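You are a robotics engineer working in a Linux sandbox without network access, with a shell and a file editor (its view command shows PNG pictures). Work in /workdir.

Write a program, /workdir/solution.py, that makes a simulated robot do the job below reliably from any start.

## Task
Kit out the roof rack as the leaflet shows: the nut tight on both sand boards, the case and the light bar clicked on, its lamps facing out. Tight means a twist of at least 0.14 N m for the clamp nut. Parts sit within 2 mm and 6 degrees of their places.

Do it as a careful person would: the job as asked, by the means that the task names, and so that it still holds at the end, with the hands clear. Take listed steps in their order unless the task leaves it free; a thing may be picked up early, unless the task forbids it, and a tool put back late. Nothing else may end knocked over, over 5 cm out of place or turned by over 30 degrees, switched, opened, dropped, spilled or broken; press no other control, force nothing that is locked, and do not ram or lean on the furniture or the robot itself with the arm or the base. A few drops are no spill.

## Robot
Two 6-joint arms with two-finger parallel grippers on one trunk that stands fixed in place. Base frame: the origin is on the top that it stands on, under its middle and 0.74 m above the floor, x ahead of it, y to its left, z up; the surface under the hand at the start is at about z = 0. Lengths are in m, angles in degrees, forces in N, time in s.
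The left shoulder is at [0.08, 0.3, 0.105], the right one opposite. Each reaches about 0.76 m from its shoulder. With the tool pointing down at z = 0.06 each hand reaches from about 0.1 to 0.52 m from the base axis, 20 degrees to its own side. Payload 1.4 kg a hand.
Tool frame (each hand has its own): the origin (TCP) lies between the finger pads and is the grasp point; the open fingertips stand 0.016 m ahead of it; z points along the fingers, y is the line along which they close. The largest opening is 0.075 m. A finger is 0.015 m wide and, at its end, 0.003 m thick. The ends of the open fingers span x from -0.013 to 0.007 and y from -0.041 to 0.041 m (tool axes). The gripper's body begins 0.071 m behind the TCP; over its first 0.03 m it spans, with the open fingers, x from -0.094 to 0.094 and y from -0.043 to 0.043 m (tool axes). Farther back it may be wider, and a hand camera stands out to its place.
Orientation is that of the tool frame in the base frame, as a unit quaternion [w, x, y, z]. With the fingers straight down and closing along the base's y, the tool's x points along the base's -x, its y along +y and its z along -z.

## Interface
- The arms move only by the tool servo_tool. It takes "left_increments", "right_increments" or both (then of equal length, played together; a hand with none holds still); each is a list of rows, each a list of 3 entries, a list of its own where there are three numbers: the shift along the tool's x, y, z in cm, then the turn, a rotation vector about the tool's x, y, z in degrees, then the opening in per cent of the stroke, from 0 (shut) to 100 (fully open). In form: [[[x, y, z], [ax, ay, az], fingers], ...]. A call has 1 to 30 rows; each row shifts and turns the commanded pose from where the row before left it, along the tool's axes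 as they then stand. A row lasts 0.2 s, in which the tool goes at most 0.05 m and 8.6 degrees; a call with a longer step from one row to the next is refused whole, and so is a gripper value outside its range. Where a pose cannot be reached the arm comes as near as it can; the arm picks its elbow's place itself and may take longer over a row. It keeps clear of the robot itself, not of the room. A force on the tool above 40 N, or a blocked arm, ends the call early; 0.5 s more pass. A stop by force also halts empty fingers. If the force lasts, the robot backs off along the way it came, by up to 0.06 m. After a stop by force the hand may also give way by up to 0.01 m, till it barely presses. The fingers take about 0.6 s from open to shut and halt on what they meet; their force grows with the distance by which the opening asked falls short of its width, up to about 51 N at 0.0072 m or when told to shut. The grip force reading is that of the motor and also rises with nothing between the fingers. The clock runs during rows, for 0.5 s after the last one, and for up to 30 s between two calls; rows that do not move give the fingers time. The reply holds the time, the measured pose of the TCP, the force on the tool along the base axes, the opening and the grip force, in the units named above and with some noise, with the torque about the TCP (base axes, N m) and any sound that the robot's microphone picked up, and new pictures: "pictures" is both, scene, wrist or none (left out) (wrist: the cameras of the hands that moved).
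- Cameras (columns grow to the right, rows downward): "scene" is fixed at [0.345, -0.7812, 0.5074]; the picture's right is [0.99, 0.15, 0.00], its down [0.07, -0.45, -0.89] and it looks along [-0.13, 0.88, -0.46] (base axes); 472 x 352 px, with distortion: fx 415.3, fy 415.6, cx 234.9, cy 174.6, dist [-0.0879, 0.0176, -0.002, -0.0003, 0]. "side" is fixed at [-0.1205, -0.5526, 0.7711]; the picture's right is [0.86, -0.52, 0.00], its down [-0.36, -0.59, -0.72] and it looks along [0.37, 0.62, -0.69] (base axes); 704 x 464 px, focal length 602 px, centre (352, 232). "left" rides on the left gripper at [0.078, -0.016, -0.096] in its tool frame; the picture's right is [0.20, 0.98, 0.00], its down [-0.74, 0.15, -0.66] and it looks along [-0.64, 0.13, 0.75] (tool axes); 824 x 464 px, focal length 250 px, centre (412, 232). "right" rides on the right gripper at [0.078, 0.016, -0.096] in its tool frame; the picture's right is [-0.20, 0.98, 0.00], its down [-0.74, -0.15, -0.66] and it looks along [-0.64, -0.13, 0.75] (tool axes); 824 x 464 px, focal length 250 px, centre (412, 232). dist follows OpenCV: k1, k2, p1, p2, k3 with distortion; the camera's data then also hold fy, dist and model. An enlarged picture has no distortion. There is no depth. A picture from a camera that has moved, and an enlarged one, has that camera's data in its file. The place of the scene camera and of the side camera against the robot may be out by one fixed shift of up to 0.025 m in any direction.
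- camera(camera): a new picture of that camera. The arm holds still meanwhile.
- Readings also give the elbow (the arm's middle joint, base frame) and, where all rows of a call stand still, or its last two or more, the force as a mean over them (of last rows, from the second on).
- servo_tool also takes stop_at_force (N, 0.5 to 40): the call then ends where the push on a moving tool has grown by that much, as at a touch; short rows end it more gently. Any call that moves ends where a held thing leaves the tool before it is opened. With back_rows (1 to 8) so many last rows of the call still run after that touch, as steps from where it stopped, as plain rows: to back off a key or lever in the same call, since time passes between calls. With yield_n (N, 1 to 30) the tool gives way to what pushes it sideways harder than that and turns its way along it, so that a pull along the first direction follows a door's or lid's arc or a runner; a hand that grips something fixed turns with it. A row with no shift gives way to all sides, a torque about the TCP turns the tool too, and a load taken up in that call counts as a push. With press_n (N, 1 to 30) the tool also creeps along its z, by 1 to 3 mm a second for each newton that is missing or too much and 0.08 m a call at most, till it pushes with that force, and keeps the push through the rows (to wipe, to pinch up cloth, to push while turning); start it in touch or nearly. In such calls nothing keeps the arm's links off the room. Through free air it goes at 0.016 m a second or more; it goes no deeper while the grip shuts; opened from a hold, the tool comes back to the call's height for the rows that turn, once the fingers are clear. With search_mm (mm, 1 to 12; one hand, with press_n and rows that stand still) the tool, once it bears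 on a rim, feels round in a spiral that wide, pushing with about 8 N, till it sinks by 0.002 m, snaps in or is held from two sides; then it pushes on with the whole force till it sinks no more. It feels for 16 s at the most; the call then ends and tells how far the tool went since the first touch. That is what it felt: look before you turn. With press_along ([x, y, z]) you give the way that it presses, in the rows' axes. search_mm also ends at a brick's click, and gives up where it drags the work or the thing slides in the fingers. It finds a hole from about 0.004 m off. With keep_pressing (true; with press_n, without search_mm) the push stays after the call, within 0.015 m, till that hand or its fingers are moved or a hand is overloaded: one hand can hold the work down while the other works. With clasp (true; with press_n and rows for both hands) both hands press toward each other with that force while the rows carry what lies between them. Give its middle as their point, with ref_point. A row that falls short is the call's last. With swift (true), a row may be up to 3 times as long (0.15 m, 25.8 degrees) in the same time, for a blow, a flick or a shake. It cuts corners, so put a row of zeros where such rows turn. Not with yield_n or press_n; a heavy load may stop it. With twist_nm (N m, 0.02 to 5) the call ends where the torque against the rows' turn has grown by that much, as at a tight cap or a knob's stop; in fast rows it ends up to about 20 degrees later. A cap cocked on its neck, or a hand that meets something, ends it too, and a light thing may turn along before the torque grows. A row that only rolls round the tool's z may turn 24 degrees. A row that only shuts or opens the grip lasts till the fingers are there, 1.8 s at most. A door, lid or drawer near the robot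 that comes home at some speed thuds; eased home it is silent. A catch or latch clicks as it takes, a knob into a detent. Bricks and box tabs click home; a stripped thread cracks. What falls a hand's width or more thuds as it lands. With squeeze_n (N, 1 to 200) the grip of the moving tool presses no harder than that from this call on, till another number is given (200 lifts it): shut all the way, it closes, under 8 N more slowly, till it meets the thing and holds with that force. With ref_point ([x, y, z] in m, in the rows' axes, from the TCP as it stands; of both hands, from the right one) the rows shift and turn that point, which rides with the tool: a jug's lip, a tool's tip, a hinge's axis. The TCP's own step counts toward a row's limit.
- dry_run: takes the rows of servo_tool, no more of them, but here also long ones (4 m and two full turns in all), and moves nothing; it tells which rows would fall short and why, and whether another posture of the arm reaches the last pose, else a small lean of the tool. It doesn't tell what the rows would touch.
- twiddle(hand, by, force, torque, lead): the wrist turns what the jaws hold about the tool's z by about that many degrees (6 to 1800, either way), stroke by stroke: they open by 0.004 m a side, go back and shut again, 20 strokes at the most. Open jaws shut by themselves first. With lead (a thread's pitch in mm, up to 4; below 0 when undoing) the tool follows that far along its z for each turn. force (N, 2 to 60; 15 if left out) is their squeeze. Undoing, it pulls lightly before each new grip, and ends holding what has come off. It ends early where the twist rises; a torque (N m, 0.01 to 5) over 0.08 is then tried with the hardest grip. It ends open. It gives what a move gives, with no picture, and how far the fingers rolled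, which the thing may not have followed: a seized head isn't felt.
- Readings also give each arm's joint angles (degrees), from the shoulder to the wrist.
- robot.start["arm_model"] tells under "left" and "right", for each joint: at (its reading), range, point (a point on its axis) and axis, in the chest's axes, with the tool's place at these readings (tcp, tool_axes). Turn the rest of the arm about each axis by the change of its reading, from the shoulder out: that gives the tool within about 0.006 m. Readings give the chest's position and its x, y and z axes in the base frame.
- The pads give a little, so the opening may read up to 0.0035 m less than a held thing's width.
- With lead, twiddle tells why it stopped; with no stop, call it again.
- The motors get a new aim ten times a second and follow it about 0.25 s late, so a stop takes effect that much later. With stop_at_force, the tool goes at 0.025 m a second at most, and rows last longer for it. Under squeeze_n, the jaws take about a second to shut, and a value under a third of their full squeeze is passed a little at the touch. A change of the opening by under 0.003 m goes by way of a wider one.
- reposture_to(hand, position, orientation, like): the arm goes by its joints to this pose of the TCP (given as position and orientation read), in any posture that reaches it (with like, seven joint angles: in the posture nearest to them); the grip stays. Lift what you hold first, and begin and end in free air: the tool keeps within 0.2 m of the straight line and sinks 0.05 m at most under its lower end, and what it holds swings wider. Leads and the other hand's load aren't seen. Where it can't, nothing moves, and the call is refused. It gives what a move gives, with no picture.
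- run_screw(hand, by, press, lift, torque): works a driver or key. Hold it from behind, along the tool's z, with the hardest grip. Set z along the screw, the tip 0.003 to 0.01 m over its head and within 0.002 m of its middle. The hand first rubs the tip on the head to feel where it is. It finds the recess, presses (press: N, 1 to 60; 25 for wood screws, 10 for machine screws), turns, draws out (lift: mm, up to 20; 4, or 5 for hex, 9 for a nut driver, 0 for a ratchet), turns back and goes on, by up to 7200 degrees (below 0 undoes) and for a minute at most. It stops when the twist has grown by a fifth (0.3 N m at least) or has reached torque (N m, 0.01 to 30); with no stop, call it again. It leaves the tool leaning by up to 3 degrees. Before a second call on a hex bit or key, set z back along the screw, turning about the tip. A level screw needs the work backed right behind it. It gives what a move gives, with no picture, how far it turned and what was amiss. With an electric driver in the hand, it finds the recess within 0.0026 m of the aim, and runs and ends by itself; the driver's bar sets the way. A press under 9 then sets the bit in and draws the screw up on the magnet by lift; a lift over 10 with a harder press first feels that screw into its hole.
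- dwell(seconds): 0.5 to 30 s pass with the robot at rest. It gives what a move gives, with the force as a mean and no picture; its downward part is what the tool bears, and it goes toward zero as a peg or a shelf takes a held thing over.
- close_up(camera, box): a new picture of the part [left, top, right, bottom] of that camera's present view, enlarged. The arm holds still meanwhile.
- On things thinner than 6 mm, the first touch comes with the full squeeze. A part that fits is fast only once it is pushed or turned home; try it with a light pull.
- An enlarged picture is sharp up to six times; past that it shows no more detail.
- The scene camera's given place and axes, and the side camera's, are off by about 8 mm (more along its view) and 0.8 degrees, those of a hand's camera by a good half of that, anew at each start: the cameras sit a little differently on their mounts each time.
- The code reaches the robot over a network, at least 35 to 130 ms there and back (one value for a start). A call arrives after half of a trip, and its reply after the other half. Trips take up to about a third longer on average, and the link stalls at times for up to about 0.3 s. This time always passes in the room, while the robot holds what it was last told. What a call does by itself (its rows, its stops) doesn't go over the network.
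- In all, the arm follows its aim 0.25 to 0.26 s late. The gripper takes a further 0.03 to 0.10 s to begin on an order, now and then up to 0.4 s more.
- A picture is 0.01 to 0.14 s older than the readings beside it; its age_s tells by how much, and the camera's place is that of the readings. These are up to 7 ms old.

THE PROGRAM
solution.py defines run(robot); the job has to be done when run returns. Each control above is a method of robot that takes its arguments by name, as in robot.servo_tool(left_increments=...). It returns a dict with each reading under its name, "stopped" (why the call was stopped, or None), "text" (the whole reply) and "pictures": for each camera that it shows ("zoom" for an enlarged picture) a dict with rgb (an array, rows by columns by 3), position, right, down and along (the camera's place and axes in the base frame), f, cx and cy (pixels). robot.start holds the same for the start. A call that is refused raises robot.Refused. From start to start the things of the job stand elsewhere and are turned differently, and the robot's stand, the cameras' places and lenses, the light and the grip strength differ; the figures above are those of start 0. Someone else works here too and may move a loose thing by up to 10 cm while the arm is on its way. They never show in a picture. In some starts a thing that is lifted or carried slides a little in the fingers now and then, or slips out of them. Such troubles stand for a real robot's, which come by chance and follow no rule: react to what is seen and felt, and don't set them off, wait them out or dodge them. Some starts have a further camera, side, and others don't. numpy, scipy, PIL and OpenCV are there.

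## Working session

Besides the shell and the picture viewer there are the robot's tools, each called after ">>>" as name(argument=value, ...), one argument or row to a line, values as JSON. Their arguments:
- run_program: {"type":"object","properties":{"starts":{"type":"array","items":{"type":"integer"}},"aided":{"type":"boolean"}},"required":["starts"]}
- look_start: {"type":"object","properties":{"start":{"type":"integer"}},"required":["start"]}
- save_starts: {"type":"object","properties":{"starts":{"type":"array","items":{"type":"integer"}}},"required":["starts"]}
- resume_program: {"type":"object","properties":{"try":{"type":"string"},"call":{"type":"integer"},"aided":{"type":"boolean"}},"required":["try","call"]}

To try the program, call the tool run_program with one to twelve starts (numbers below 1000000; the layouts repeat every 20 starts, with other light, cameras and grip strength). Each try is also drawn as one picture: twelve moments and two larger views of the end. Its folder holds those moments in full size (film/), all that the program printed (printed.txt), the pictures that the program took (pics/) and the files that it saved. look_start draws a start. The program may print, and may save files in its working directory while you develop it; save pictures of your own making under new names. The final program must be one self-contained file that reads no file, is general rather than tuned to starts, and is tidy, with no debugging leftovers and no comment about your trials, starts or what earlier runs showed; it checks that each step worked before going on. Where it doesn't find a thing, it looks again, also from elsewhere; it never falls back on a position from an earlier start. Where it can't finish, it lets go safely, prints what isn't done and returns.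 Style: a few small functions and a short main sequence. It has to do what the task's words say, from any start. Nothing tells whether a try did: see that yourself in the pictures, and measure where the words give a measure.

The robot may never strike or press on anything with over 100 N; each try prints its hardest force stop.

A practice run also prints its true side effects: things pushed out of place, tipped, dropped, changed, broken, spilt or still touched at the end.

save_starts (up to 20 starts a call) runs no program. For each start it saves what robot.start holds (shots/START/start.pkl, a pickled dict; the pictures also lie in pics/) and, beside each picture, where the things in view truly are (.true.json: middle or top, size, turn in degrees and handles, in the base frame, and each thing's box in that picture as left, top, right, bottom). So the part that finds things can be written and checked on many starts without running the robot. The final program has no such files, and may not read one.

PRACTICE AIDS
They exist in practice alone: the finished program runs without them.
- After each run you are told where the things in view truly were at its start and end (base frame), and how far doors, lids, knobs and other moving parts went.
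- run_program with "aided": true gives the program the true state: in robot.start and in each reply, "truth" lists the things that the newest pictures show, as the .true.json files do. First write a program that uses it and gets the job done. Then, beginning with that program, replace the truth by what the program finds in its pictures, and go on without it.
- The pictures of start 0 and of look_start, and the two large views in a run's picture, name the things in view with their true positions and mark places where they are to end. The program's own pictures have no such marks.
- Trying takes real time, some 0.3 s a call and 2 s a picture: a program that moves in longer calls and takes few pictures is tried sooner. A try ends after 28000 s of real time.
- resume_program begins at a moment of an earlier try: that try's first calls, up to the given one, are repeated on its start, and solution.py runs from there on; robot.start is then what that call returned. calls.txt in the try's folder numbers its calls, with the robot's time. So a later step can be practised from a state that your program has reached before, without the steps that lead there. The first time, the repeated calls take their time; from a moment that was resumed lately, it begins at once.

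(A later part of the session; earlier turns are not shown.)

>>> run_program(
  starts=[67,73,81,83,87,70,78,79,86,96,98,99],
  aided=true,
)

```text
start 67: the program ran to its end; ended at 312 s after 180 calls; force stops 0; side effects: none; picture: runs/029_start67/film.png
truly, at the start (base frame, m): sand board middle [0.202, 0.172, 0.017], turned -12.0 degrees; sand board middle [0.19, 0.115, 0.017], turned -12.0 degrees; model jerry can middle [0.141, -0.077, 0.024], turned 109.0 degrees; model jerry can middle [0.395, -0.291, 0.024], turned 94.0 degrees; model extinguisher middle [0.149, -0.18, 0.022], turned -163.0 degrees; model cool box middle [0.317, -0.318, 0.016], turned -2.0 degrees; clamp nut middle [0.159, 0.043, 0.006], turned -121.0 degrees; model cargo case middle [0.354, -0.415, 0.015], turned 89.0 degrees; light bar middle [0.478, 0.266, 0.011], turned 145.0 degrees; spur gear middle [0.351, 0.322, 0.02], turned -90.0 degrees; input gear middle [0.351, 0.398, 0.032], turned -90.0 degrees; gear block middle [0.313, 0.36, 0.006], turned -90.0 degrees; output gear middle [0.275, 0.322, 0.027], turned -90.0 degrees; thumb nut middle [0.423, 0.43, 0.006], turned -90.0 degrees; idler gear middle [0.275, 0.398, 0.027], turned -90.0 degrees; board rest middle [0.196, 0.143, 0.007], turned -12.0 degrees
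truly, at the end (base frame, m): sand board middle [0.288, -0.065, 0.043], turned -90.0 degrees; sand board middle [0.288, -0.065, 0.037], turned 90.0 degrees; model jerry can middle [0.141, -0.077, 0.024], turned 109.0 degrees; model jerry can middle [0.395, -0.291, 0.024], turned 94.0 degrees; model extinguisher middle [0.149, -0.18, 0.022], turned -163.0 degrees; model cool box middle [0.317, -0.318, 0.016], turned -2.0 degrees; clamp nut middle [0.159, 0.043, 0.006], turned -121.0 degrees; model cargo case middle [0.354, -0.415, 0.015], turned 89.0 degrees; light bar middle [0.478, 0.266, 0.011], turned 145.0 degrees; board rest middle [0.196, 0.143, 0.007], turned -12.0 degrees; roof rack leaflet middle [0.561, -0.061, 0.133], turned -79.0 degrees; orange t-shirt middle [0.2, -0.853, 0.026]; output gear middle [0.275, 0.322, 0.027], turned -90.0 degrees; spur gear middle [0.351, 0.322, 0.02], turned -90.0 degrees; gear block middle [0.313, 0.36, 0.006], turned -90.0 degrees
[True, True]

start 73: the program ran to its end; ended at 282 s after 170 calls; force stops 0; side effects: none; picture: runs/029_start73/film.png
truly, at the start (base frame, m): sand board middle [0.288, 0.18, 0.017], turned 16.0 degrees; sand board middle [0.304, 0.124, 0.017], turned 16.0 degrees; model jerry can middle [0.162, -0.158, 0.024], turned 168.0 degrees; model jerry can middle [0.393, -0.449, 0.024], turned -69.0 degrees; model extinguisher middle [0.182, -0.211, 0.022], turned 130.0 degrees; model cool box middle [0.214, -0.311, 0.016], turned -108.0 degrees; clamp nut middle [0.451, -0.115, 0.006], turned -148.0 degrees; model cargo case middle [0.409, -0.305, 0.015], turned -84.0 degrees; light bar middle [0.464, 0.082, 0.011], turned 169.0 degrees; spur gear middle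 [0.351, 0.322, 0.02], turned -90.0 degrees; input gear middle [0.351, 0.398, 0.032], turned -90.0 degrees; gear block middle [0.313, 0.36, 0.006], turned -90.0 degrees; output gear middle [0.275, 0.322, 0.027], turned -90.0 degrees; thumb nut middle [0.423, 0.43, 0.006], turned -90.0 degrees; idler gear middle [0.275, 0.398, 0.027], turned -90.0 degrees; board rest middle [0.296, 0.152, 0.007], turned 16.0 degrees
truly, at the end (base frame, m): sand board middle [0.289, -0.066, 0.043], turned -90.0 degrees; sand board middle [0.288, -0.065, 0.037], turned -90.0 degrees; model jerry can middle [0.162, -0.158, 0.024], turned 168.0 degrees; model jerry can middle [0.393, -0.449, 0.024], turned -69.0 degrees; model extinguisher middle [0.182, -0.211, 0.022], turned 130.0 degrees; model cool box middle [0.214, -0.311, 0.016], turned -108.0 degrees; clamp nut middle [0.451, -0.115, 0.006], turned -148.0 degrees; model cargo case middle [0.409, -0.305, 0.015], turned -84.0 degrees; light bar middle [0.464, 0.082, 0.011], turned 169.0 degrees; board rest middle [0.296, 0.152, 0.007], turned 16.0 degrees; roof rack leaflet middle [0.621, -0.081, 0.133], turned -88.0 degrees; orange t-shirt middle [0.2, -0.853, 0.026]; output gear middle [0.275, 0.322, 0.027], turned -90.0 degrees; spur gear middle [0.351, 0.322, 0.02], turned -90.0 degrees; gear block middle [0.313, 0.36, 0.006], turned -90.0 degrees
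[True, True]

start 81: the program ran to its end; ended at 413 s after 264 calls; force stops 0; side effects: none; picture: runs/029_start81/film.png
truly, at the start (base frame, m): sand board middle [0.359, 0.194, 0.017], turned 24.0 degrees; sand board middle [0.383, 0.141, 0.017], turned 24.0 degrees; model jerry can middle [0.123, -0.074, 0.024], turned -71.0 degrees; model jerry can middle [0.176, -0.122, 0.024], turned -145.0 degrees; model extinguisher middle [0.321, -0.295, 0.022], turned -17.0 degrees; model cool box middle [0.168, -0.294, 0.016], turned 161.0 degrees; clamp nut middle [0.212, 0.04, 0.006], turned -69.0 degrees; model cargo case middle [0.458, -0.079, 0.015], turned 71.0 degrees; light bar middle [0.582, 0.203, 0.011], turned -52.0 degrees; spur gear middle [0.351, 0.322, 0.02], turned -90.0 degrees; input gear middle [0.351, 0.398, 0.032], turned -90.0 degrees; gear block middle [0.313, 0.36, 0.006], turned -90.0 degrees; output gear middle [0.275, 0.322, 0.027], turned -90.0 degrees; board rest middle [0.371, 0.167, 0.007], turned 24.0 degrees; thumb nut middle [0.423, 0.43, 0.006], turned -90.0 degrees; idler gear middle [0.275, 0.398, 0.027], turned -90.0 degrees
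truly, at the end (base frame, m): sand board middle [0.288, -0.065, 0.043], turned -90.0 degrees; sand board middle [0.288, -0.065, 0.037], turned -90.0 degrees; model jerry can middle [0.123, -0.074, 0.024], turned -71.0 degrees; model jerry can middle [0.176, -0.122, 0.024], turned -145.0 degrees; model extinguisher middle [0.321, -0.295, 0.022], turned -17.0 degrees; model cool box middle [0.168, -0.294, 0.016], turned 161.0 degrees; clamp nut middle [0.212, 0.04, 0.006], turned -69.0 degrees; model cargo case middle [0.458, -0.079, 0.015], turned 71.0 degrees; light bar middle [0.582, 0.203, 0.011], turned -52.0 degrees; board rest middle [0.371, 0.167, 0.007], turned 24.0 degrees; roof rack leaflet middle [0.619, -0.088, 0.133], turned -92.0 degrees; orange t-shirt middle [0.2, -0.853, 0.026]; output gear middle [0.275, 0.322, 0.027], turned -90.0 degrees; spur gear middle [0.351, 0.322, 0.02], turned -90.0 degrees; gear block middle [0.313, 0.36, 0.006], turned -90.0 degrees
[True, True]

start 83: the program ran to its end; ended at 265 s after 166 calls; force stops 0; side effects: none; picture: runs/029_start83/film.png
truly, at the start (base frame, m): sand board middle [0.258, 0.304, 0.017], turned 10.0 degrees; sand board middle [0.268, 0.247, 0.017], turned 10.0 degrees; model jerry can middle [0.252, -0.266, 0.024], turned -126.0 degrees; model jerry can middle [0.142, -0.138, 0.024], turned -113.0 degrees; model extinguisher middle [0.469, -0.271, 0.022], turned 74.0 degrees; model cool box middle [0.146, -0.241, 0.016], turned -107.0 degrees; clamp nut middle [0.207, 0.103, 0.006], turned -26.0 degrees; model cargo case middle [0.369, -0.217, 0.015], turned -170.0 degrees; light bar middle [0.436, 0.184, 0.011], turned -153.0 degrees; spur gear middle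 [0.351, 0.422, 0.02], turned -90.0 degrees; board rest middle [0.263, 0.276, 0.007], turned 10.0 degrees; output gear middle [0.275, 0.422, 0.027], turned -90.0 degrees; gear block middle [0.313, 0.46, 0.006], turned -90.0 degrees; input gear middle [0.351, 0.498, 0.032], turned -90.0 degrees; idler gear middle [0.275, 0.498, 0.027], turned -90.0 degrees; thumb nut middle [0.423, 0.53, 0.006], turned -90.0 degrees
truly, at the end (base frame, m): sand board middle [0.288, 0.035, 0.043], turned -90.0 degrees; sand board middle [0.287, 0.035, 0.037], turned -90.0 degrees; model jerry can middle [0.252, -0.266, 0.024], turned -126.0 degrees; model jerry can middle [0.142, -0.138, 0.024], turned -113.0 degrees; model extinguisher middle [0.469, -0.271, 0.022], turned 74.0 degrees; model cool box middle [0.146, -0.241, 0.016], turned -107.0 degrees; clamp nut middle [0.207, 0.103, 0.006], turned -26.0 degrees; model cargo case middle [0.369, -0.217, 0.015], turned -170.0 degrees; light bar middle [0.436, 0.184, 0.011], turned -153.0 degrees; board rest middle [0.263, 0.276, 0.007], turned 10.0 degrees; orange t-shirt middle [0.2, -0.753, 0.026]; roof rack leaflet middle [0.611, -0.057, 0.133], turned -88.0 degrees; output gear middle [0.275, 0.422, 0.027], turned -90.0 degrees; spur gear middle [0.351, 0.422, 0.02], turned -90.0 degrees; gear block middle [0.313, 0.46, 0.006], turned -90.0 degrees
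[True, True]

start 87: the program ran to its end; ended at 321 s after 179 calls; force stops 0; side effects: none; picture: runs/029_start87/film.png
truly, at the start (base frame, m): sand board middle [0.202, 0.172, 0.017], turned -12.0 degrees; sand board middle [0.19, 0.115, 0.017], turned -12.0 degrees; model jerry can middle [0.141, -0.077, 0.024], turned 109.0 degrees; model jerry can middle [0.395, -0.291, 0.024], turned 94.0 degrees; model extinguisher middle [0.149, -0.18, 0.022], turned -163.0 degrees; model cool box middle [0.317, -0.318, 0.016], turned -2.0 degrees; clamp nut middle [0.159, 0.043, 0.006], turned -121.0 degrees; model cargo case middle [0.354, -0.415, 0.015], turned 89.0 degrees; light bar middle [0.478, 0.266, 0.011], turned 145.0 degrees; spur gear middle [0.351, 0.322, 0.02], turned -90.0 degrees; input gear middle [0.351, 0.398, 0.032], turned -90.0 degrees; gear block middle [0.313, 0.36, 0.006], turned -90.0 degrees; output gear middle [0.275, 0.322, 0.027], turned -90.0 degrees; thumb nut middle [0.423, 0.43, 0.006], turned -90.0 degrees; idler gear middle [0.275, 0.398, 0.027], turned -90.0 degrees; board rest middle [0.196, 0.143, 0.007], turned -12.0 degrees
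truly, at the end (base frame, m): sand board middle [0.288, -0.065, 0.037], turned -90.0 degrees; sand board middle [0.288, -0.065, 0.043], turned 90.0 degrees; model jerry can middle [0.141, -0.077, 0.024], turned 109.0 degrees; model jerry can middle [0.395, -0.291, 0.024], turned 94.0 degrees; model extinguisher middle [0.149, -0.18, 0.022], turned -163.0 degrees; model cool box middle [0.317, -0.318, 0.016], turned -2.0 degrees; clamp nut middle [0.159, 0.043, 0.006], turned -121.0 degrees; model cargo case middle [0.354, -0.415, 0.015], turned 89.0 degrees; light bar middle [0.478, 0.266, 0.011], turned 145.0 degrees; idler gear middle [0.275, 0.398, 0.027], turned -90.0 degrees; input gear middle [0.351, 0.398, 0.032], turned -90.0 degrees; board rest middle [0.196, 0.143, 0.007], turned -12.0 degrees; gear block middle [0.313, 0.36, 0.006], turned -90.0 degrees; top plate middle [0.405, 0.56, 0.005], turned -87.0 degrees; roof rack leaflet middle [0.561, -0.061, 0.133], turned -79.0 degrees; output gear middle [0.275, 0.322, 0.027], turned -90.0 degrees
[True, True]

start 70: the program ran to its end; ended at 290 s after 176 calls; force stops 0; side effects: none; picture: runs/029_start70/film.png
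truly, at the start (base frame, m): sand board middle [0.226, 0.316, 0.017], turned -10.0 degrees; sand board middle [0.216, 0.259, 0.017], turned -10.0 degrees; model jerry can middle [0.357, -0.359, 0.024], turned -17.0 degrees; model jerry can middle [0.483, 0.044, 0.024], turned 116.0 degrees; model extinguisher middle [0.194, -0.139, 0.022], turned 175.0 degrees; model cool box middle [0.191, -0.039, 0.016], turned 163.0 degrees; clamp nut middle [0.349, 0.285, 0.006], turned 167.0 degrees; model cargo case middle [0.377, -0.198, 0.015], turned 118.0 degrees; light bar middle [0.43, 0.251, 0.011], turned -130.0 degrees; spur gear middle [0.351, 0.422, 0.02], turned -90.0 degrees; output gear middle [0.275, 0.422, 0.027], turned -90.0 degrees; board rest middle [0.221, 0.287, 0.007], turned -10.0 degrees; gear block middle [0.313, 0.46, 0.006], turned -90.0 degrees; input gear middle [0.351, 0.498, 0.032], turned -90.0 degrees; idler gear middle [0.275, 0.498, 0.027], turned -90.0 degrees; thumb nut middle [0.423, 0.53, 0.006], turned -90.0 degrees
truly, at the end (base frame, m): sand board middle [0.288, 0.036, 0.043], turned -90.0 degrees; sand board middle [0.288, 0.036, 0.037], turned -90.0 degrees; model jerry can middle [0.357, -0.359, 0.024], turned -17.0 degrees; model jerry can middle [0.483, 0.044, 0.024], turned 116.0 degrees; model extinguisher middle [0.194, -0.139, 0.022], turned 175.0 degrees; model cool box middle [0.191, -0.039, 0.016], turned 163.0 degrees; clamp nut middle [0.349, 0.285, 0.006], turned 167.0 degrees; model cargo case middle [0.377, -0.198, 0.015], turned 118.0 degrees; light bar middle [0.43, 0.251, 0.011], turned -130.0 degrees; board rest middle [0.221, 0.287, 0.007], turned -10.0 degrees; orange t-shirt middle [0.2, -0.753,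 0.026]; roof rack leaflet middle [0.624, -0.035, 0.133], turned -90.0 degrees; output gear middle [0.275, 0.422, 0.027], turned -90.0 degrees; spur gear middle [0.351, 0.422, 0.02], turned -90.0 degrees; gear block middle [0.313, 0.46, 0.006], turned -90.0 degrees
[True, True]

start 78: the program ran to its end; ended at 274 s after 170 calls; force stops 0; side effects: none; picture: runs/029_start78/film.png
truly, at the start (base frame, m): sand board middle [0.24, 0.377, 0.017], turned -12.0 degrees; sand board middle [0.228, 0.32, 0.017], turned -12.0 degrees; model jerry can middle [0.132, 0.206, 0.024], turned -40.0 degrees; model jerry can middle [0.425, -0.045, 0.024], turned -81.0 degrees; model extinguisher middle [0.099, -0.179, 0.022], turned 115.0 degrees; model cool box middle [0.095, -0.017, 0.016], turned -50.0 degrees; clamp nut middle [0.358, 0.35, 0.006], turned -113.0 degrees; model cargo case middle [0.41, -0.149, 0.015], turned -45.0 degrees; light bar middle [0.513, 0.376, 0.011], turned 37.0 degrees; board rest middle [0.234, 0.348, 0.007], turned -12.0 degrees; spur gear middle [0.301, 0.472, 0.02], turned -90.0 degrees; output gear middle [0.225, 0.472, 0.027], turned -90.0 degrees; gear block middle [0.263, 0.51, 0.006], turned -90.0 degrees; roof rack leaflet middle [0.568, 0.07, 0.133], turned -89.0 degrees; input gear middle [0.301, 0.548, 0.032], turned -90.0 degrees; thumb nut middle [0.373, 0.58, 0.006], turned -90.0 degrees
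truly, at the end (base frame, m): sand board middle [0.238, 0.086, 0.037], turned -90.0 degrees; sand board middle [0.238, 0.086, 0.043], turned -90.0 degrees; model jerry can middle [0.132, 0.206, 0.024], turned -40.0 degrees; model jerry can middle [0.425, -0.045, 0.024], turned -81.0 degrees; model extinguisher middle [0.099, -0.179, 0.022], turned 115.0 degrees; model cool box middle [0.095, -0.017, 0.016], turned -50.0 degrees; clamp nut middle [0.358, 0.35, 0.006], turned -113.0 degrees; model cargo case middle [0.41, -0.149, 0.015], turned -45.0 degrees; light bar middle [0.513, 0.376, 0.011], turned 37.0 degrees; orange t-shirt middle [0.15, -0.703, 0.026]; board rest middle [0.234, 0.348, 0.007], turned -12.0 degrees; roof rack leaflet middle [0.568, 0.07, 0.133], turned -89.0 degrees; output gear middle [0.225, 0.472, 0.027], turned -90.0 degrees; spur gear middle [0.301, 0.472, 0.02], turned -90.0 degrees; gear block middle [0.263, 0.51, 0.006], turned -90.0 degrees
[True, True]

start 79: the program ran to its end; ended at 314 s after 183 calls; force stops 0; side effects: none; picture: runs/029_start79/film.png
truly, at the start (base frame, m): sand board middle [0.395, 0.101, 0.017], turned -10.0 degrees; sand board middle [0.385, 0.044, 0.017], turned -10.0 degrees; model jerry can middle [0.23, -0.468, 0.024], turned 161.0 degrees; model jerry can middle [0.199, -0.088, 0.024], turned 44.0 degrees; model extinguisher middle [0.433, -0.2, 0.022], turned -32.0 degrees; model cool box middle [0.112, -0.48, 0.016], turned 169.0 degrees; clamp nut middle [0.486, -0.243, 0.006], turned 148.0 degrees; model cargo case middle [0.374, -0.394, 0.015], turned 175.0 degrees; light bar middle [0.496, -0.009, 0.011], turned 179.0 degrees; input gear middle [0.351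, 0.298, 0.032], turned -90.0 degrees; thumb nut middle [0.423, 0.33, 0.006], turned -90.0 degrees; spur gear middle [0.351, 0.222, 0.02], turned -90.0 degrees; gear block middle [0.313, 0.26, 0.006], turned -90.0 degrees; idler gear middle [0.275, 0.298, 0.027], turned -90.0 degrees; top plate middle [0.405, 0.46, 0.005], turned -87.0 degrees; roof rack leaflet middle [0.624, -0.195, 0.133], turned -92.0 degrees
truly, at the end (base frame, m): sand board middle [0.288, -0.164, 0.037], turned -90.0 degrees; sand board middle [0.288, -0.165, 0.043], turned 90.0 degrees; model jerry can middle [0.23, -0.468, 0.024], turned 161.0 degrees; model jerry can middle [0.199, -0.088, 0.024], turned 44.0 degrees; model extinguisher middle [0.433, -0.2, 0.022], turned -32.0 degrees; model cool box middle [0.112, -0.48, 0.016], turned 169.0 degrees; clamp nut middle [0.486, -0.243, 0.006], turned 148.0 degrees; model cargo case middle [0.374, -0.394, 0.015], turned 175.0 degrees; light bar middle [0.496, -0.009, 0.011], turned 179.0 degrees; bearing board middle [0.31, 0.66, 0.008], turned -90.0 degrees; top plate middle [0.405, 0.46, 0.005], turned -87.0 degrees; board rest middle [0.39, 0.073, 0.007], turned -10.0 degrees; idler gear middle [0.275, 0.298, 0.027], turned -90.0 degrees; input gear middle [0.351, 0.298, 0.032], turned -90.0 degrees; thumb nut middle [0.423, 0.33, 0.006], turned -90.0 degrees; gear block middle [0.313, 0.26, 0.006], turned -90.0 degrees
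[True, True]

start 86: the program ran to its end; ended at 525 s after 333 calls; force stops 1, the hardest at 40 N; side effects: none; picture: runs/029_start86/film.png
truly, at the start (base frame, m): sand board middle [0.322, 0.272, 0.017], turned -10.0 degrees; sand board middle [0.312, 0.214, 0.017], turned -10.0 degrees; model jerry can middle [0.077, -0.114, 0.024], turned 79.0 degrees; model jerry can middle [0.423, -0.189, 0.024], turned -39.0 degrees; model extinguisher middle [0.234, -0.19, 0.022], turned -40.0 degrees; model cool box middle [0.435, -0.294, 0.016], turned 28.0 degrees; clamp nut middle [0.435, 0.216, 0.006], turned 88.0 degrees; model cargo case middle [0.341, -0.237, 0.015], turned -89.0 degrees; light bar middle [0.561, 0.266, 0.011], turned 93.0 degrees; board rest middle [0.317, 0.243, 0.007], turned -10.0 degrees; spur gear middle [0.351, 0.422, 0.02], turned -90.0 degrees; output gear middle [0.275, 0.422, 0.027], turned -90.0 degrees; gear block middle [0.313, 0.46, 0.006], turned -90.0 degrees; input gear middle [0.351, 0.498, 0.032], turned -90.0 degrees; idler gear middle [0.275, 0.498, 0.027], turned -90.0 degrees; thumb nut middle [0.423, 0.53, 0.006], turned -90.0 degrees
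truly, at the end (base frame, m): sand board middle [0.288, 0.035, 0.043], turned -90.0 degrees; sand board middle [0.288, 0.035, 0.037], turned -90.0 degrees; model jerry can middle [0.077, -0.114, 0.024], turned 79.0 degrees; model jerry can middle [0.423, -0.189, 0.024], turned -39.0 degrees; model extinguisher middle [0.234, -0.19, 0.022], turned -40.0 degrees; model cool box middle [0.435, -0.294, 0.016], turned 28.0 degrees; clamp nut middle [0.435, 0.216, 0.006], turned 88.0 degrees; model cargo case middle [0.341, -0.237, 0.015], turned -89.0 degrees; light bar middle [0.561, 0.266, 0.011], turned 93.0 degrees; idler gear middle [0.275, 0.498, 0.027], turned -90.0 degrees; output gear middle [0.275, 0.422, 0.027], turned -90.0 degrees; input gear middle [0.351, 0.498, 0.032], turned -90.0 degrees; board rest middle [0.321, 0.235, 0.007], turned -9.0 degrees; gear block middle [0.313, 0.46, 0.006], turned -90.0 degrees; spur gear middle [0.351, 0.422, 0.02], turned -90.0 degrees; thumb nut middle [0.423, 0.53, 0.006], turned -90.0 degrees
the first sand board slipped out of the fingers
the left arm was stopped: stopped in row 1 (left hand): the force on the tool passed its limit at 40 N (the readings are from after the stop); the commanded pose is now the measured one
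[True, True]

start 96: the program ran to its end; ended at 339 s after 200 calls; force stops 0; side effects: none; picture: runs/029_start96/film.png
truly, at the start (base frame, m): sand board middle [0.206, 0.156, 0.017], turned -6.0 degrees; sand board middle [0.2, 0.098, 0.017], turned -6.0 degrees; model jerry can middle [0.435, -0.325, 0.024], turned -5.0 degrees; model jerry can middle [0.328, -0.483, 0.024], turned 30.0 degrees; model extinguisher middle [0.303, -0.35, 0.022], turned 32.0 degrees; model cool box middle [0.168, -0.327, 0.016], turned 11.0 degrees; clamp nut middle [0.424, 0.053, 0.006], turned 53.0 degrees; model cargo case middle [0.168, -0.225, 0.015], turned -100.0 degrees; light bar middle [0.374, 0.1, 0.011], turned -93.0 degrees; spur gear middle [0.351, 0.272, 0.02], turned -90.0 degrees; input gear middle [0.351, 0.348, 0.032], turned -90.0 degrees; gear block middle [0.313, 0.31, 0.006], turned -90.0 degrees; thumb nut middle [0.423, 0.38, 0.006], turned -90.0 degrees; output gear middle [0.275, 0.272, 0.027], turned -90.0 degrees; idler gear middle [0.275, 0.348, 0.027], turned -90.0 degrees; top plate middle [0.405, 0.51, 0.005], turned -87.0 degrees
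truly, at the end (base frame, m): sand board middle [0.288, -0.116, 0.043], turned -90.0 degrees; sand board middle [0.288, -0.116, 0.037], turned -90.0 degrees; model jerry can middle [0.435, -0.325, 0.024], turned -5.0 degrees; model jerry can middle [0.328, -0.483, 0.024], turned 30.0 degrees; model extinguisher middle [0.303, -0.35, 0.022], turned 32.0 degrees; model cool box middle [0.168, -0.327, 0.016], turned 11.0 degrees; clamp nut middle [0.424, 0.053, 0.006], turned 53.0 degrees; model cargo case middle [0.168, -0.225, 0.015], turned -100.0 degrees; light bar middle [0.374, 0.1, 0.011], turned -93.0 degrees; board rest middle [0.203, 0.127, 0.007], turned -6.0 degrees; roof rack leaflet middle [0.623, -0.111, 0.133], turned -91.0 degrees; output gear middle [0.275, 0.272, 0.027], turned -90.0 degrees; spur gear middle [0.351, 0.272, 0.02], turned -90.0 degrees; gear block middle [0.313, 0.31, 0.006], turned -90.0 degrees; orange t-shirt middle [0.2, -0.903, 0.026]
the first sand board slipped out of the fingers
[True, True]

start 98: the program ran to its end; ended at 297 s after 183 calls; force stops 0; side effects: none; picture: runs/029_start98/film.png
truly, at the start (base frame, m): sand board middle [0.24, 0.377, 0.017], turned -12.0 degrees; sand board middle [0.228, 0.32, 0.017], turned -12.0 degrees; model jerry can middle [0.132, 0.206, 0.024], turned -40.0 degrees; model jerry can middle [0.425, -0.045, 0.024], turned -81.0 degrees; model extinguisher middle [0.099, -0.179, 0.022], turned 115.0 degrees; model cool box middle [0.095, -0.017, 0.016], turned -50.0 degrees; clamp nut middle [0.358, 0.35, 0.006], turned -113.0 degrees; model cargo case middle [0.41, -0.149, 0.015], turned -45.0 degrees; light bar middle [0.513, 0.376, 0.011],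 turned 37.0 degrees; board rest middle [0.234, 0.348, 0.007], turned -12.0 degrees; spur gear middle [0.301, 0.472, 0.02], turned -90.0 degrees; output gear middle [0.225, 0.472, 0.027], turned -90.0 degrees; gear block middle [0.263, 0.51, 0.006], turned -90.0 degrees; roof rack leaflet middle [0.568, 0.07, 0.133], turned -89.0 degrees; input gear middle [0.301, 0.548, 0.032], turned -90.0 degrees; thumb nut middle [0.373, 0.58, 0.006], turned -90.0 degrees
truly, at the end (base frame, m): sand board middle [0.239, 0.086, 0.037], turned -90.0 degrees; sand board middle [0.238, 0.085, 0.043], turned -90.0 degrees; model jerry can middle [0.132, 0.206, 0.024], turned -40.0 degrees; model jerry can middle [0.425, -0.045, 0.024], turned -81.0 degrees; model extinguisher middle [0.099, -0.179, 0.022], turned 115.0 degrees; model cool box middle [0.095, -0.017, 0.016], turned -50.0 degrees; clamp nut middle [0.358, 0.35, 0.006], turned -113.0 degrees; model cargo case middle [0.41, -0.149, 0.015], turned -45.0 degrees; light bar middle [0.513, 0.376, 0.011], turned 37.0 degrees; orange t-shirt middle [0.15, -0.703, 0.026]; board rest middle [0.234, 0.348, 0.007], turned -12.0 degrees; roof rack leaflet middle [0.568, 0.07, 0.133], turned -89.0 degrees; output gear middle [0.225, 0.472, 0.027], turned -90.0 degrees; spur gear middle [0.301, 0.472, 0.02], turned -90.0 degrees; gear block middle [0.263, 0.51, 0.006], turned -90.0 degrees
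[True, True]

start 99: the program ran to its end; ended at 527 s after 346 calls; force stops 0; side effects: none; picture: runs/029_start99/film.png
truly, at the start (base frame, m): sand board middle [0.395, 0.101, 0.017], turned -10.0 degrees; sand board middle [0.385, 0.044, 0.017], turned -10.0 degrees; model jerry can middle [0.23, -0.468, 0.024], turned 161.0 degrees; model jerry can middle [0.199, -0.088, 0.024], turned 44.0 degrees; model extinguisher middle [0.433, -0.2, 0.022], turned -32.0 degrees; model cool box middle [0.112, -0.48, 0.016], turned 169.0 degrees; clamp nut middle [0.486, -0.243, 0.006], turned 148.0 degrees; model cargo case middle [0.374, -0.394, 0.015], turned 175.0 degrees; light bar middle [0.496, -0.009, 0.011], turned 179.0 degrees; input gear middle [0.351, 0.298, 0.032], turned -90.0 degrees; thumb nut middle [0.423, 0.33, 0.006], turned -90.0 degrees; spur gear middle [0.351, 0.222, 0.02], turned -90.0 degrees; gear block middle [0.313, 0.26, 0.006], turned -90.0 degrees; idler gear middle [0.275, 0.298, 0.027], turned -90.0 degrees; output gear middle [0.275, 0.222, 0.027], turned -90.0 degrees; top plate middle [0.405, 0.46, 0.005], turned -87.0 degrees
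truly, at the end (base frame, m): sand board middle [0.288, -0.165, 0.043], turned -90.0 degrees; sand board middle [0.288, -0.166, 0.037], turned 90.0 degrees; model jerry can middle [0.23, -0.468, 0.024], turned 161.0 degrees; model jerry can middle [0.199, -0.088, 0.024], turned 44.0 degrees; model extinguisher middle [0.433, -0.2, 0.022], turned -32.0 degrees; model cool box middle [0.112, -0.48, 0.016], turned 169.0 degrees; clamp nut middle [0.486, -0.243, 0.006], turned 148.0 degrees; model cargo case middle [0.374, -0.394, 0.015], turned 175.0 degrees; light bar middle [0.496, -0.009, 0.011], turned 179.0 degrees; bearing board middle [0.31, 0.66, 0.008], turned -90.0 degrees; top plate middle [0.405, 0.46, 0.005], turned -87.0 degrees; idler gear middle [0.275, 0.298, 0.027], turned -90.0 degrees; board rest middle [0.39, 0.073, 0.007], turned -10.0 degrees; input gear middle [0.351, 0.298, 0.032], turned -90.0 degrees; thumb nut middle [0.423, 0.33, 0.006], turned -90.0 degrees; gear block middle [0.313, 0.26, 0.006], turned -90.0 degrees
the second sand board does not go onto its mount
[True, True]
```

```bash
cd /workdir; ls; wc -l src/*; cat build.sh; cat part.sh; ls runs | tail -30
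```

```text
__pycache__
ba0.py
bench.py
build.sh
cal9.pkl
cal_finger.py
cal_parts.py
cal_parts2.py
cal_rack.py
cal_rack2.py
calls.py
dev.py
devs.py
dry2.pkl
e1.py
e2.py
e3.py
e4.py
e5.py
ed.py
kin.py
lg.py
lib0.py
mon.sh
mon.txt
mont.py
o1.txt
o2.txt
old
part.sh
pics
probe2.pkl
prof.py
rackcal.pkl
rackcal2.pkl
rackcal3.pkl
rackfits.pkl
replay.py
roomfit.pkl
runs
shots
show.sh
solution.py
src
start0
t1.py
t10.py
t11.py
t12.py
t13.py
t14.py
t15.py
t16.py
t17.py
t18.py
t19.py
t2.py
t20.py
t21.py
t22.py
t23.py
t24.py
t25.py
t26.py
t27.py
t28.py
t29.py
t3.py
t30.py
t31.py
t32.py
t33.py
t34.py
t35.py
t36.py
t37.py
t38.py
t39.py
t4.py
t40.py
t41.py
t42.py
t5.py
t50.py
t51.py
t52.py
t53.py
t54.py
t55.py
t56.py
t57.py
t58.py
t59.py
t6.py
t60.py
t61.py
t62.py
t63.py
t64.py
t65.py
t7.py
t8.py
t9.py
tab.py
x_click.py
x_drop.py
x_far.py
x_few.py
x_hand.py
x_probe.py
x_survey.py
  195 src/a_geom.py
  209 src/b_vision.py
  170 src/c_models.py
  245 src/d_arm.py
  128 src/e_scene.py
  133 src/f_plan.py
  301 src/g_job.py
  152 src/z_dev.py
 1533 total
#!/bin/bash
# build.sh [dev [run snap [upto]]]: concatenates the sources into solution.py
cd /workdir; cat src/[a-h]_*.py > solution.py
if [ "$1" = dev ]; then cat src/z_dev.py >> solution.py
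  [ -n "$2" ] && echo "_CFG.update(run='$(ls -d /workdir/runs/$2* | head -1)', snap=$3, upto=${4:-$3})" >> solution.py; fi
python3 -c "import ast;ast.parse(open('/workdir/solution.py').read())"; wc -l solution.py
#!/bin/bash
# part.sh run from to [width]
awk -F'[][|]' -v a=$2 -v b=$3 '$2>=a && $2<=b' runs/$1*/log.txt | grep -v " move " | sed -e 's/|[0-9]*s\]/]/' -e 's/  */ /g' -e 's/| stopped: None |//' -e 's/CALL servo_tool//' -e 's/array//g' -e 's/; the commanded pose is now the measured one//g' | cut -c1-${4:-150}
027_start87
027_start88
027_start89
027_start96
027_start98
027_start99
028_start81
028_start82
028_start83
028_start84
028_start85
028_start86
028_start87
028_start88
028_start89
028_start96
028_start98
028_start99
029_start67
029_start70
029_start73
029_start78
029_start79
029_start81
029_start83
029_start86
029_start87
029_start96
029_start98
029_start99
```

```bash
cd /workdir; cat src/g_job.py
```

```text
# ----------------------------------------------------------------- looking

SURVEY = ((-15, 250, 75), (15, 280, 75), (45, 250, 75), (75, 200, 75), (45, 250, 0), (45, 250, -100),
          (15, 280, -75), (-15, 250, 0), (-15, 280, -75), (-35, 220, -110))
SWINGS = 0, 7, -7, 14, -3
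GRASPED, SLIDING = (4, .7, 4, 1.5, 8, 1.5), (4, .03, 4, .1, 8, .1)


def sweep(scene, swing):
    """Pictures of the whole table from both hands."""
    shots = []
    for arm in scene.arms:
        for bearing, radius, roll in SURVEY:
            travel(scene, arm, arm.polar(bearing + swing, radius, 205, roll, 15))
            shots.append(arm.shoot())
    return shots


def rack_views(scene):
    """Pictures of the rack from near by."""
    shots = []
    for arm, roll in product(scene.arms, (-70, 0, 70)):
        T = outlook(scene, arm, scene.rack @ upright(30, -20, DECK), 130, (roll, roll / 2))
        if T is not None:
            travel(scene, arm, T)
            shots.append(arm.shoot())
    return shots


def survey(scene):
    """Finds the rack, the leaflets and the parts, and learns the joints' offsets from the rack."""
    shots = []
    for swing in SWINGS[:3]:
        shots += sweep(scene, swing)
        scene.find_rack(shots)
        if scene.rack is not None:
            break
    else:
        raise Trouble("the rack was not found")
    scene.find_leaflets(shots)
    nearer = rack_views(scene)
    scene.find_rack(nearer)
    scene.leaflets = []
    scene.find_leaflets(shots)
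    scene.spot(shots + nearer, scene.parts)
    scene.board_rest = [(BOARD_REST, board.pose) for board in scene.parts[:2] if board.pose is not None]


def around(shape, T, margin):
    return apply(T, list(product(*(shape.bounds + [[-margin], [margin]]).T)))


def measure(scene, arm, part, spread, turns=(0,), tilt=1.5):
    """Fits a part, in any of the turns, in an enlarged picture; tells whether it is there.

    Failing that, it allows for glare and for a part that leans on something."""
    shot = arm.shoot(around(part.shape, part.pose, 2 * spread + 3))
    guesses, tilt = [part.pose @ upright(0, 0, 0, turn) for turn in turns], max(tilt, 1.5 * spread * part.fallen)
    for lenient, tilt, least in ((spread < 4, tilt, .78), (True, tilt, .72), (True, 12, .66)):
        fit = match(shot.view(scene.things(part.shape), lenient), part.shape, guesses,
                    (spread, spread, min(spread, 4), tilt, tilt, 1.5 * spread), restarts=60)
        if fit.share > least and fit.seen > .3:
            part.pose = fit.pose
            return True
    return False


def inspect(scene, part):
    """Looks at a part from near by and from aslant, each time from another side; returns the arm that sees it."""
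    side, part.looks = (0, 70, -70)[part.looks % 3], part.looks + 1
    for arm in scene.arms_near(part.pose):
        aslant = (yaw_of(part.pose) + 45 - arm.bearing(part.pose)) * arm.inward
        rolls = sorted(range(-105, 106, 15), key=lambda roll: abs(wrap(roll - aslant, 90)) + abs(roll - side) / 8)
        if (T := outlook(scene, arm, raised(part.pose, part.size[2]), 90 if part.fallen else 65, rolls)) is not None:
            break
    else:
        return None
    travel(scene, arm, T)
    expected = part.pose
    scene.spot([arm.shoot()], [part])
    part.pose = levelled(expected if part.pose is None else part.pose)
    if not measure(scene, arm, part, 4, part.doubts):
        return None
    if scene.ground(part.pose[:3, 3]):
        part.pose = scene.rack @ inv(look_at_rack(scene, arm, part.pose)) @ part.pose
    return arm if scene.vacant(part, part.pose) else None


def find(scene, part):
    """Makes sure where a part is, searching the table if need be; returns the arm that sees it."""
    while part.pose is None or not (arm := inspect(scene, part) or inspect(scene, part)):
        if part.searches == len(SWINGS):
            raise Trouble(f"the {part.name} was not found")
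        part.mistaken = [*part.mistaken, part.pose] if part.searches and part.pose is not None else []
        part.searches += 1
        part.fallen |= part.searches > 1
        shots = sweep(scene, SWINGS[-part.searches]) + rack_views(scene)
        scene.spot(shots, [other for other in scene.parts if other is part or other.pose is None])
    part.mistaken = []
    return arm


def look_at_load(scene, arm, spread=SLIDING):
    """Measures how the held part sits in the fingers, where it may have slid; tells whether it is seen."""
    shape = arm.held.part.shape
    view = arm.shoot(around(shape, arm.tool @ arm.held.pose, 6)).view(scene.things(), lenient=True)
    fit = match(view, shape, [arm.tool @ arm.held.pose], spread, arm.tool, restarts=120)
    if fit.share > .65:
        arm.held = arm.held._replace(pose=inv(arm.tool) @ fit.pose)
    return fit.share > .65


def look_at_rack(scene, arm, near):
    """Where the rack stands, as this hand sees it from here round a pose."""
    load = [(arm.held.part.shape, arm.tool @ arm.held.pose)] if arm.held else []
    for size in (170, 400):
        view = arm.shoot(near[:3, 3] + rect(size, size, 0)).view(scene.things(RACK) + load)
        fit = match(view, RACK, [scene.rack], (4, 4, 3, 1.2, 1.2, 1.5), upright(*near[:3, 3]), restarts=30)
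        if fit.share > .72:
            return fit.pose
    raise Trouble("the rack is not seen")


def look_at_place(scene, arm, place):
    return look_at_rack(scene, arm, scene.rack @ place) @ place


def look_at_both(scene, arm, place):
    if not look_at_load(scene, arm):
        raise Trouble(f"the {arm.held.part.name} is not seen in the fingers")
    return look_at_place(scene, arm, place)


# ---------------------------------------------------------------- handling

STROKE_ROLL = 108


def pick(scene, part, plan):
    arm, grasp = plan.arm, levelled(part.pose) @ plan.grasp
    arm.opening = opening = widest(scene.things(part.shape), grasp, plan.width)
    part.used.append(plan)
    travel(scene, arm, backed(grasp, part.over + 8))
    for spread in (6, 2, 2):
        if not measure(scene, arm, part, spread):
            raise Trouble(f"the {part.name} is no longer there")
        aim = backed(levelled(part.pose) @ plan.grasp, part.over)
        if (off(arm.tool, aim) < (1.5, 3, 2)).all():
            break
        arm.settle(aim, 1.2)
    arm.move(arm.line(backed(aim, -part.over)), 2, arm.solve(backed(aim, (inv(arm.tool) @ aim)[2, 3]), 0))
    arm.squeeze(part.squeeze)
    if abs(arm.width - plan.width) > 4.5:
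        arm.grip(opening)
        arm.withdraw(backed(arm.tool, part.over + 8))
        raise Trouble(f"the fingers missed the {part.name}")
    arm.held, part.pose = Held(part, inv(plan.grasp), arm.width, False), None
    arm.move(arm.line(backed(arm.tool, part.over + 8)), 3)
    look_at_load(scene, arm, GRASPED)


def let_go(scene, arm):
    """Eases the push, opens the fingers as far as there is room, and takes the hand up."""
    arm.press(1, 4)
    held, arm.held = arm.held, None
    held.part.pose = arm.tool @ held.pose
    arm.grip(widest(scene.things(held.part.shape), arm.tool, arm.width))
    arm.withdraw(raised(arm.tool, held.part.over + 12))


def set_aside(scene, arm, goal):
    travel(scene, arm, raised(goal @ inv(arm.held.pose), 25))
    look_at_load(scene, arm)
    arm.settle(raised(goal @ inv(arm.held.pose), 7), 2)
    arm.press(3, 10)
    let_go(scene, arm)


def align(scene, arm, place):
    """Brings the held part just above the mount of a place."""
    for _ in range(4):
        above = look_at_both(scene, arm, place) @ upright(0, 0, arm.held.part.entry + 4)
        before = off(arm.tool @ arm.held.pose, above)
        if (before > (.9, 3, 1.5)).any():
            arm.settle(above @ inv(arm.held.pose), .8)
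        if (before < (3, 6, 3)).all() and (off(arm.tool @ arm.held.pose, above) < (1, 4, 1.5)).all():
            break


def seat(scene, arm, place):
    """Lowers the held part onto its mount; where it misses, lifts it and aims against the miss."""
    part, aim = arm.held.part, place
    travel(scene, arm, raised(scene.rack @ place @ inv(arm.held.pose), part.entry + 14))
    for _ in range(6):
        align(scene, arm, aim)
        for force in (5, 10, 16) if part.clicks else (5, 9):
            arm.press(force, 12)
            x, y, z = (inv(look_at_both(scene, arm, place)) @ arm.tool @ arm.held.pose)[:3, 3]
            tips_below = -apply(inv(arm.held.pose), (0, 0, TIP))[2]
            if z - part.thread < max(3.5, tips_below + 2) and (arm.held.clicked or not part.clicks):
                return
            if np.hypot(x, y) > 1.6:
                break
        aim = aim @ upright(*np.clip((-x / 2, -y / 2), -1, 1))
        arm.press(1, 4)
        arm.withdraw(raised(arm.tool, part.entry + 16 - z))
    raise Trouble(f"the {part.name} does not go onto its mount")


def tighten(scene, arm, nut):
    """Runs the nut down in strokes of the wrist, until it stays at the foot of the stud and resists or slips."""
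    firm = low = 0
    hand = upright(0, 0, nut.grips[0].height + TIP, arm.bearing(nut.pose) + STROKE_ROLL - yaw_of(nut.pose)) @ DOWN
    arm.opening = 55
    travel(scene, arm, raised(nut.pose @ hand, 22))
    foot = look_at_place(scene, arm, nut.place)[2, 3]
    for _ in range(30):
        if not measure(scene, arm, nut, 2):
            raise Trouble("the clamp nut is not on its stud")
        nut.pose = upright(*nut.pose[:3, 3], yaw_of(nut.pose))
        arm.settle(nut.pose @ hand, 1.5)
        arm.squeeze(48)
        stopped = arm.servo([np.r_[0, 0, 0, 0, 0, 2 * STROKE_ROLL / 15]] * 15, press_n=3, twist_nm=.35)
        low = low + 1 if nut.pose[2, 3] < foot + 1.5 else 0
        firm = firm + 1 if low and (stopped or arm.reply[arm.side + "_torque"][2] > .22) else 0
        arm.grip(55)
        arm.withdraw(raised(arm.tool, 26))
        if firm == 3 or low == 8:
            return
        arm.move([arm.solve(raised(nut.pose @ hand, 26))])
    raise Trouble("the clamp nut does not get tight")


def sits(scene, arm, part, place):
    """Whether a part is seen in its place on the rack."""
    before, part.pose = part.pose, (goal := look_at_place(scene, arm, place))
    there = measure(scene, arm, part, 2, tilt=5) and (off(part.pose, goal) < (3, 3.2, 5.5)).all()
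    part.pose = before
    return there


def mount(scene, part):
    """Takes a part to its place, or to a bare spot from which it can be taken there."""
    arm = find(scene, part)
    place = min(part.places, key=lambda place: off(part.pose, scene.rack @ place).sum())
    near = (off(part.pose, scene.rack @ place) < (5, part.thread + 3, 20)).all()
    if not near or part.clicks or not (part.thread or sits(scene, arm, part, place)):
        plan = plan_move(scene, part, [scene.rack @ place for place in part.places])
        if plan.arm is None:
            raise Trouble(f"the {part.name} is out of reach")
        pick(scene, part, plan)
        if not scene.ground(plan.goal[:3, 3]):
            return set_aside(scene, plan.arm, plan.goal)
        arm, place = plan.arm, inv(scene.rack) @ plan.goal
        seat(scene, arm, place)
        let_go(scene, arm)
    if part.thread:
        tighten(scene, arm := scene.arms_near(part.pose)[0], part)
    if not (part.clicks or sits(scene, arm, part, place)):
        part.fallen = True
        raise Trouble(f"the {part.name} does not sit in its place")
    part.pose, part.done = scene.rack @ place, True


def put_down(scene, arm):
    """Frees a hand: its load goes to a bare spot near by, or else down where it is."""
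    part, way = arm.held.part, Plan(0, arm, inv(arm.held.pose), arm.held.width, None)
    spots = (spot for rest in part.rests for spot in scene.bare_spots(part, rest, arm.tool))
    plan = best_of(islice((plan for spot in spots for plan in rated(scene, part, [way], spot, True)), 10))
    if not (plan.arm and attempt(set_aside, scene, arm, plan.goal)) and arm.held:
        arm.press(3, 30)
        let_go(scene, arm)


def attempt(step, scene, *arguments):
    try:
        step(scene, *arguments)
        return True
    except (Trouble, scene.arms[0].robot.Refused) as trouble:
        print(trouble)
        return False


def run(robot):
    scene = Scene([Arm(robot, "right"), Arm(robot, "left")])
    if any(attempt(survey, scene) for _ in range(2)):
        for part in scene.parts:
            for _ in range(10):
                if not part.done:
                    attempt(mount, scene, part)
                for arm in scene.arms:
                    if arm.held:
                        attempt(put_down, scene, arm)
            if not part.done:
                break
    for arm in scene.arms:
        attempt(cross, scene, arm, arm.polar(*PARK))
    undone = [part.name for part in scene.parts if not part.done]
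    print("Not done: " + ", ".join(undone) if undone else "The rack is kitted out.")
```

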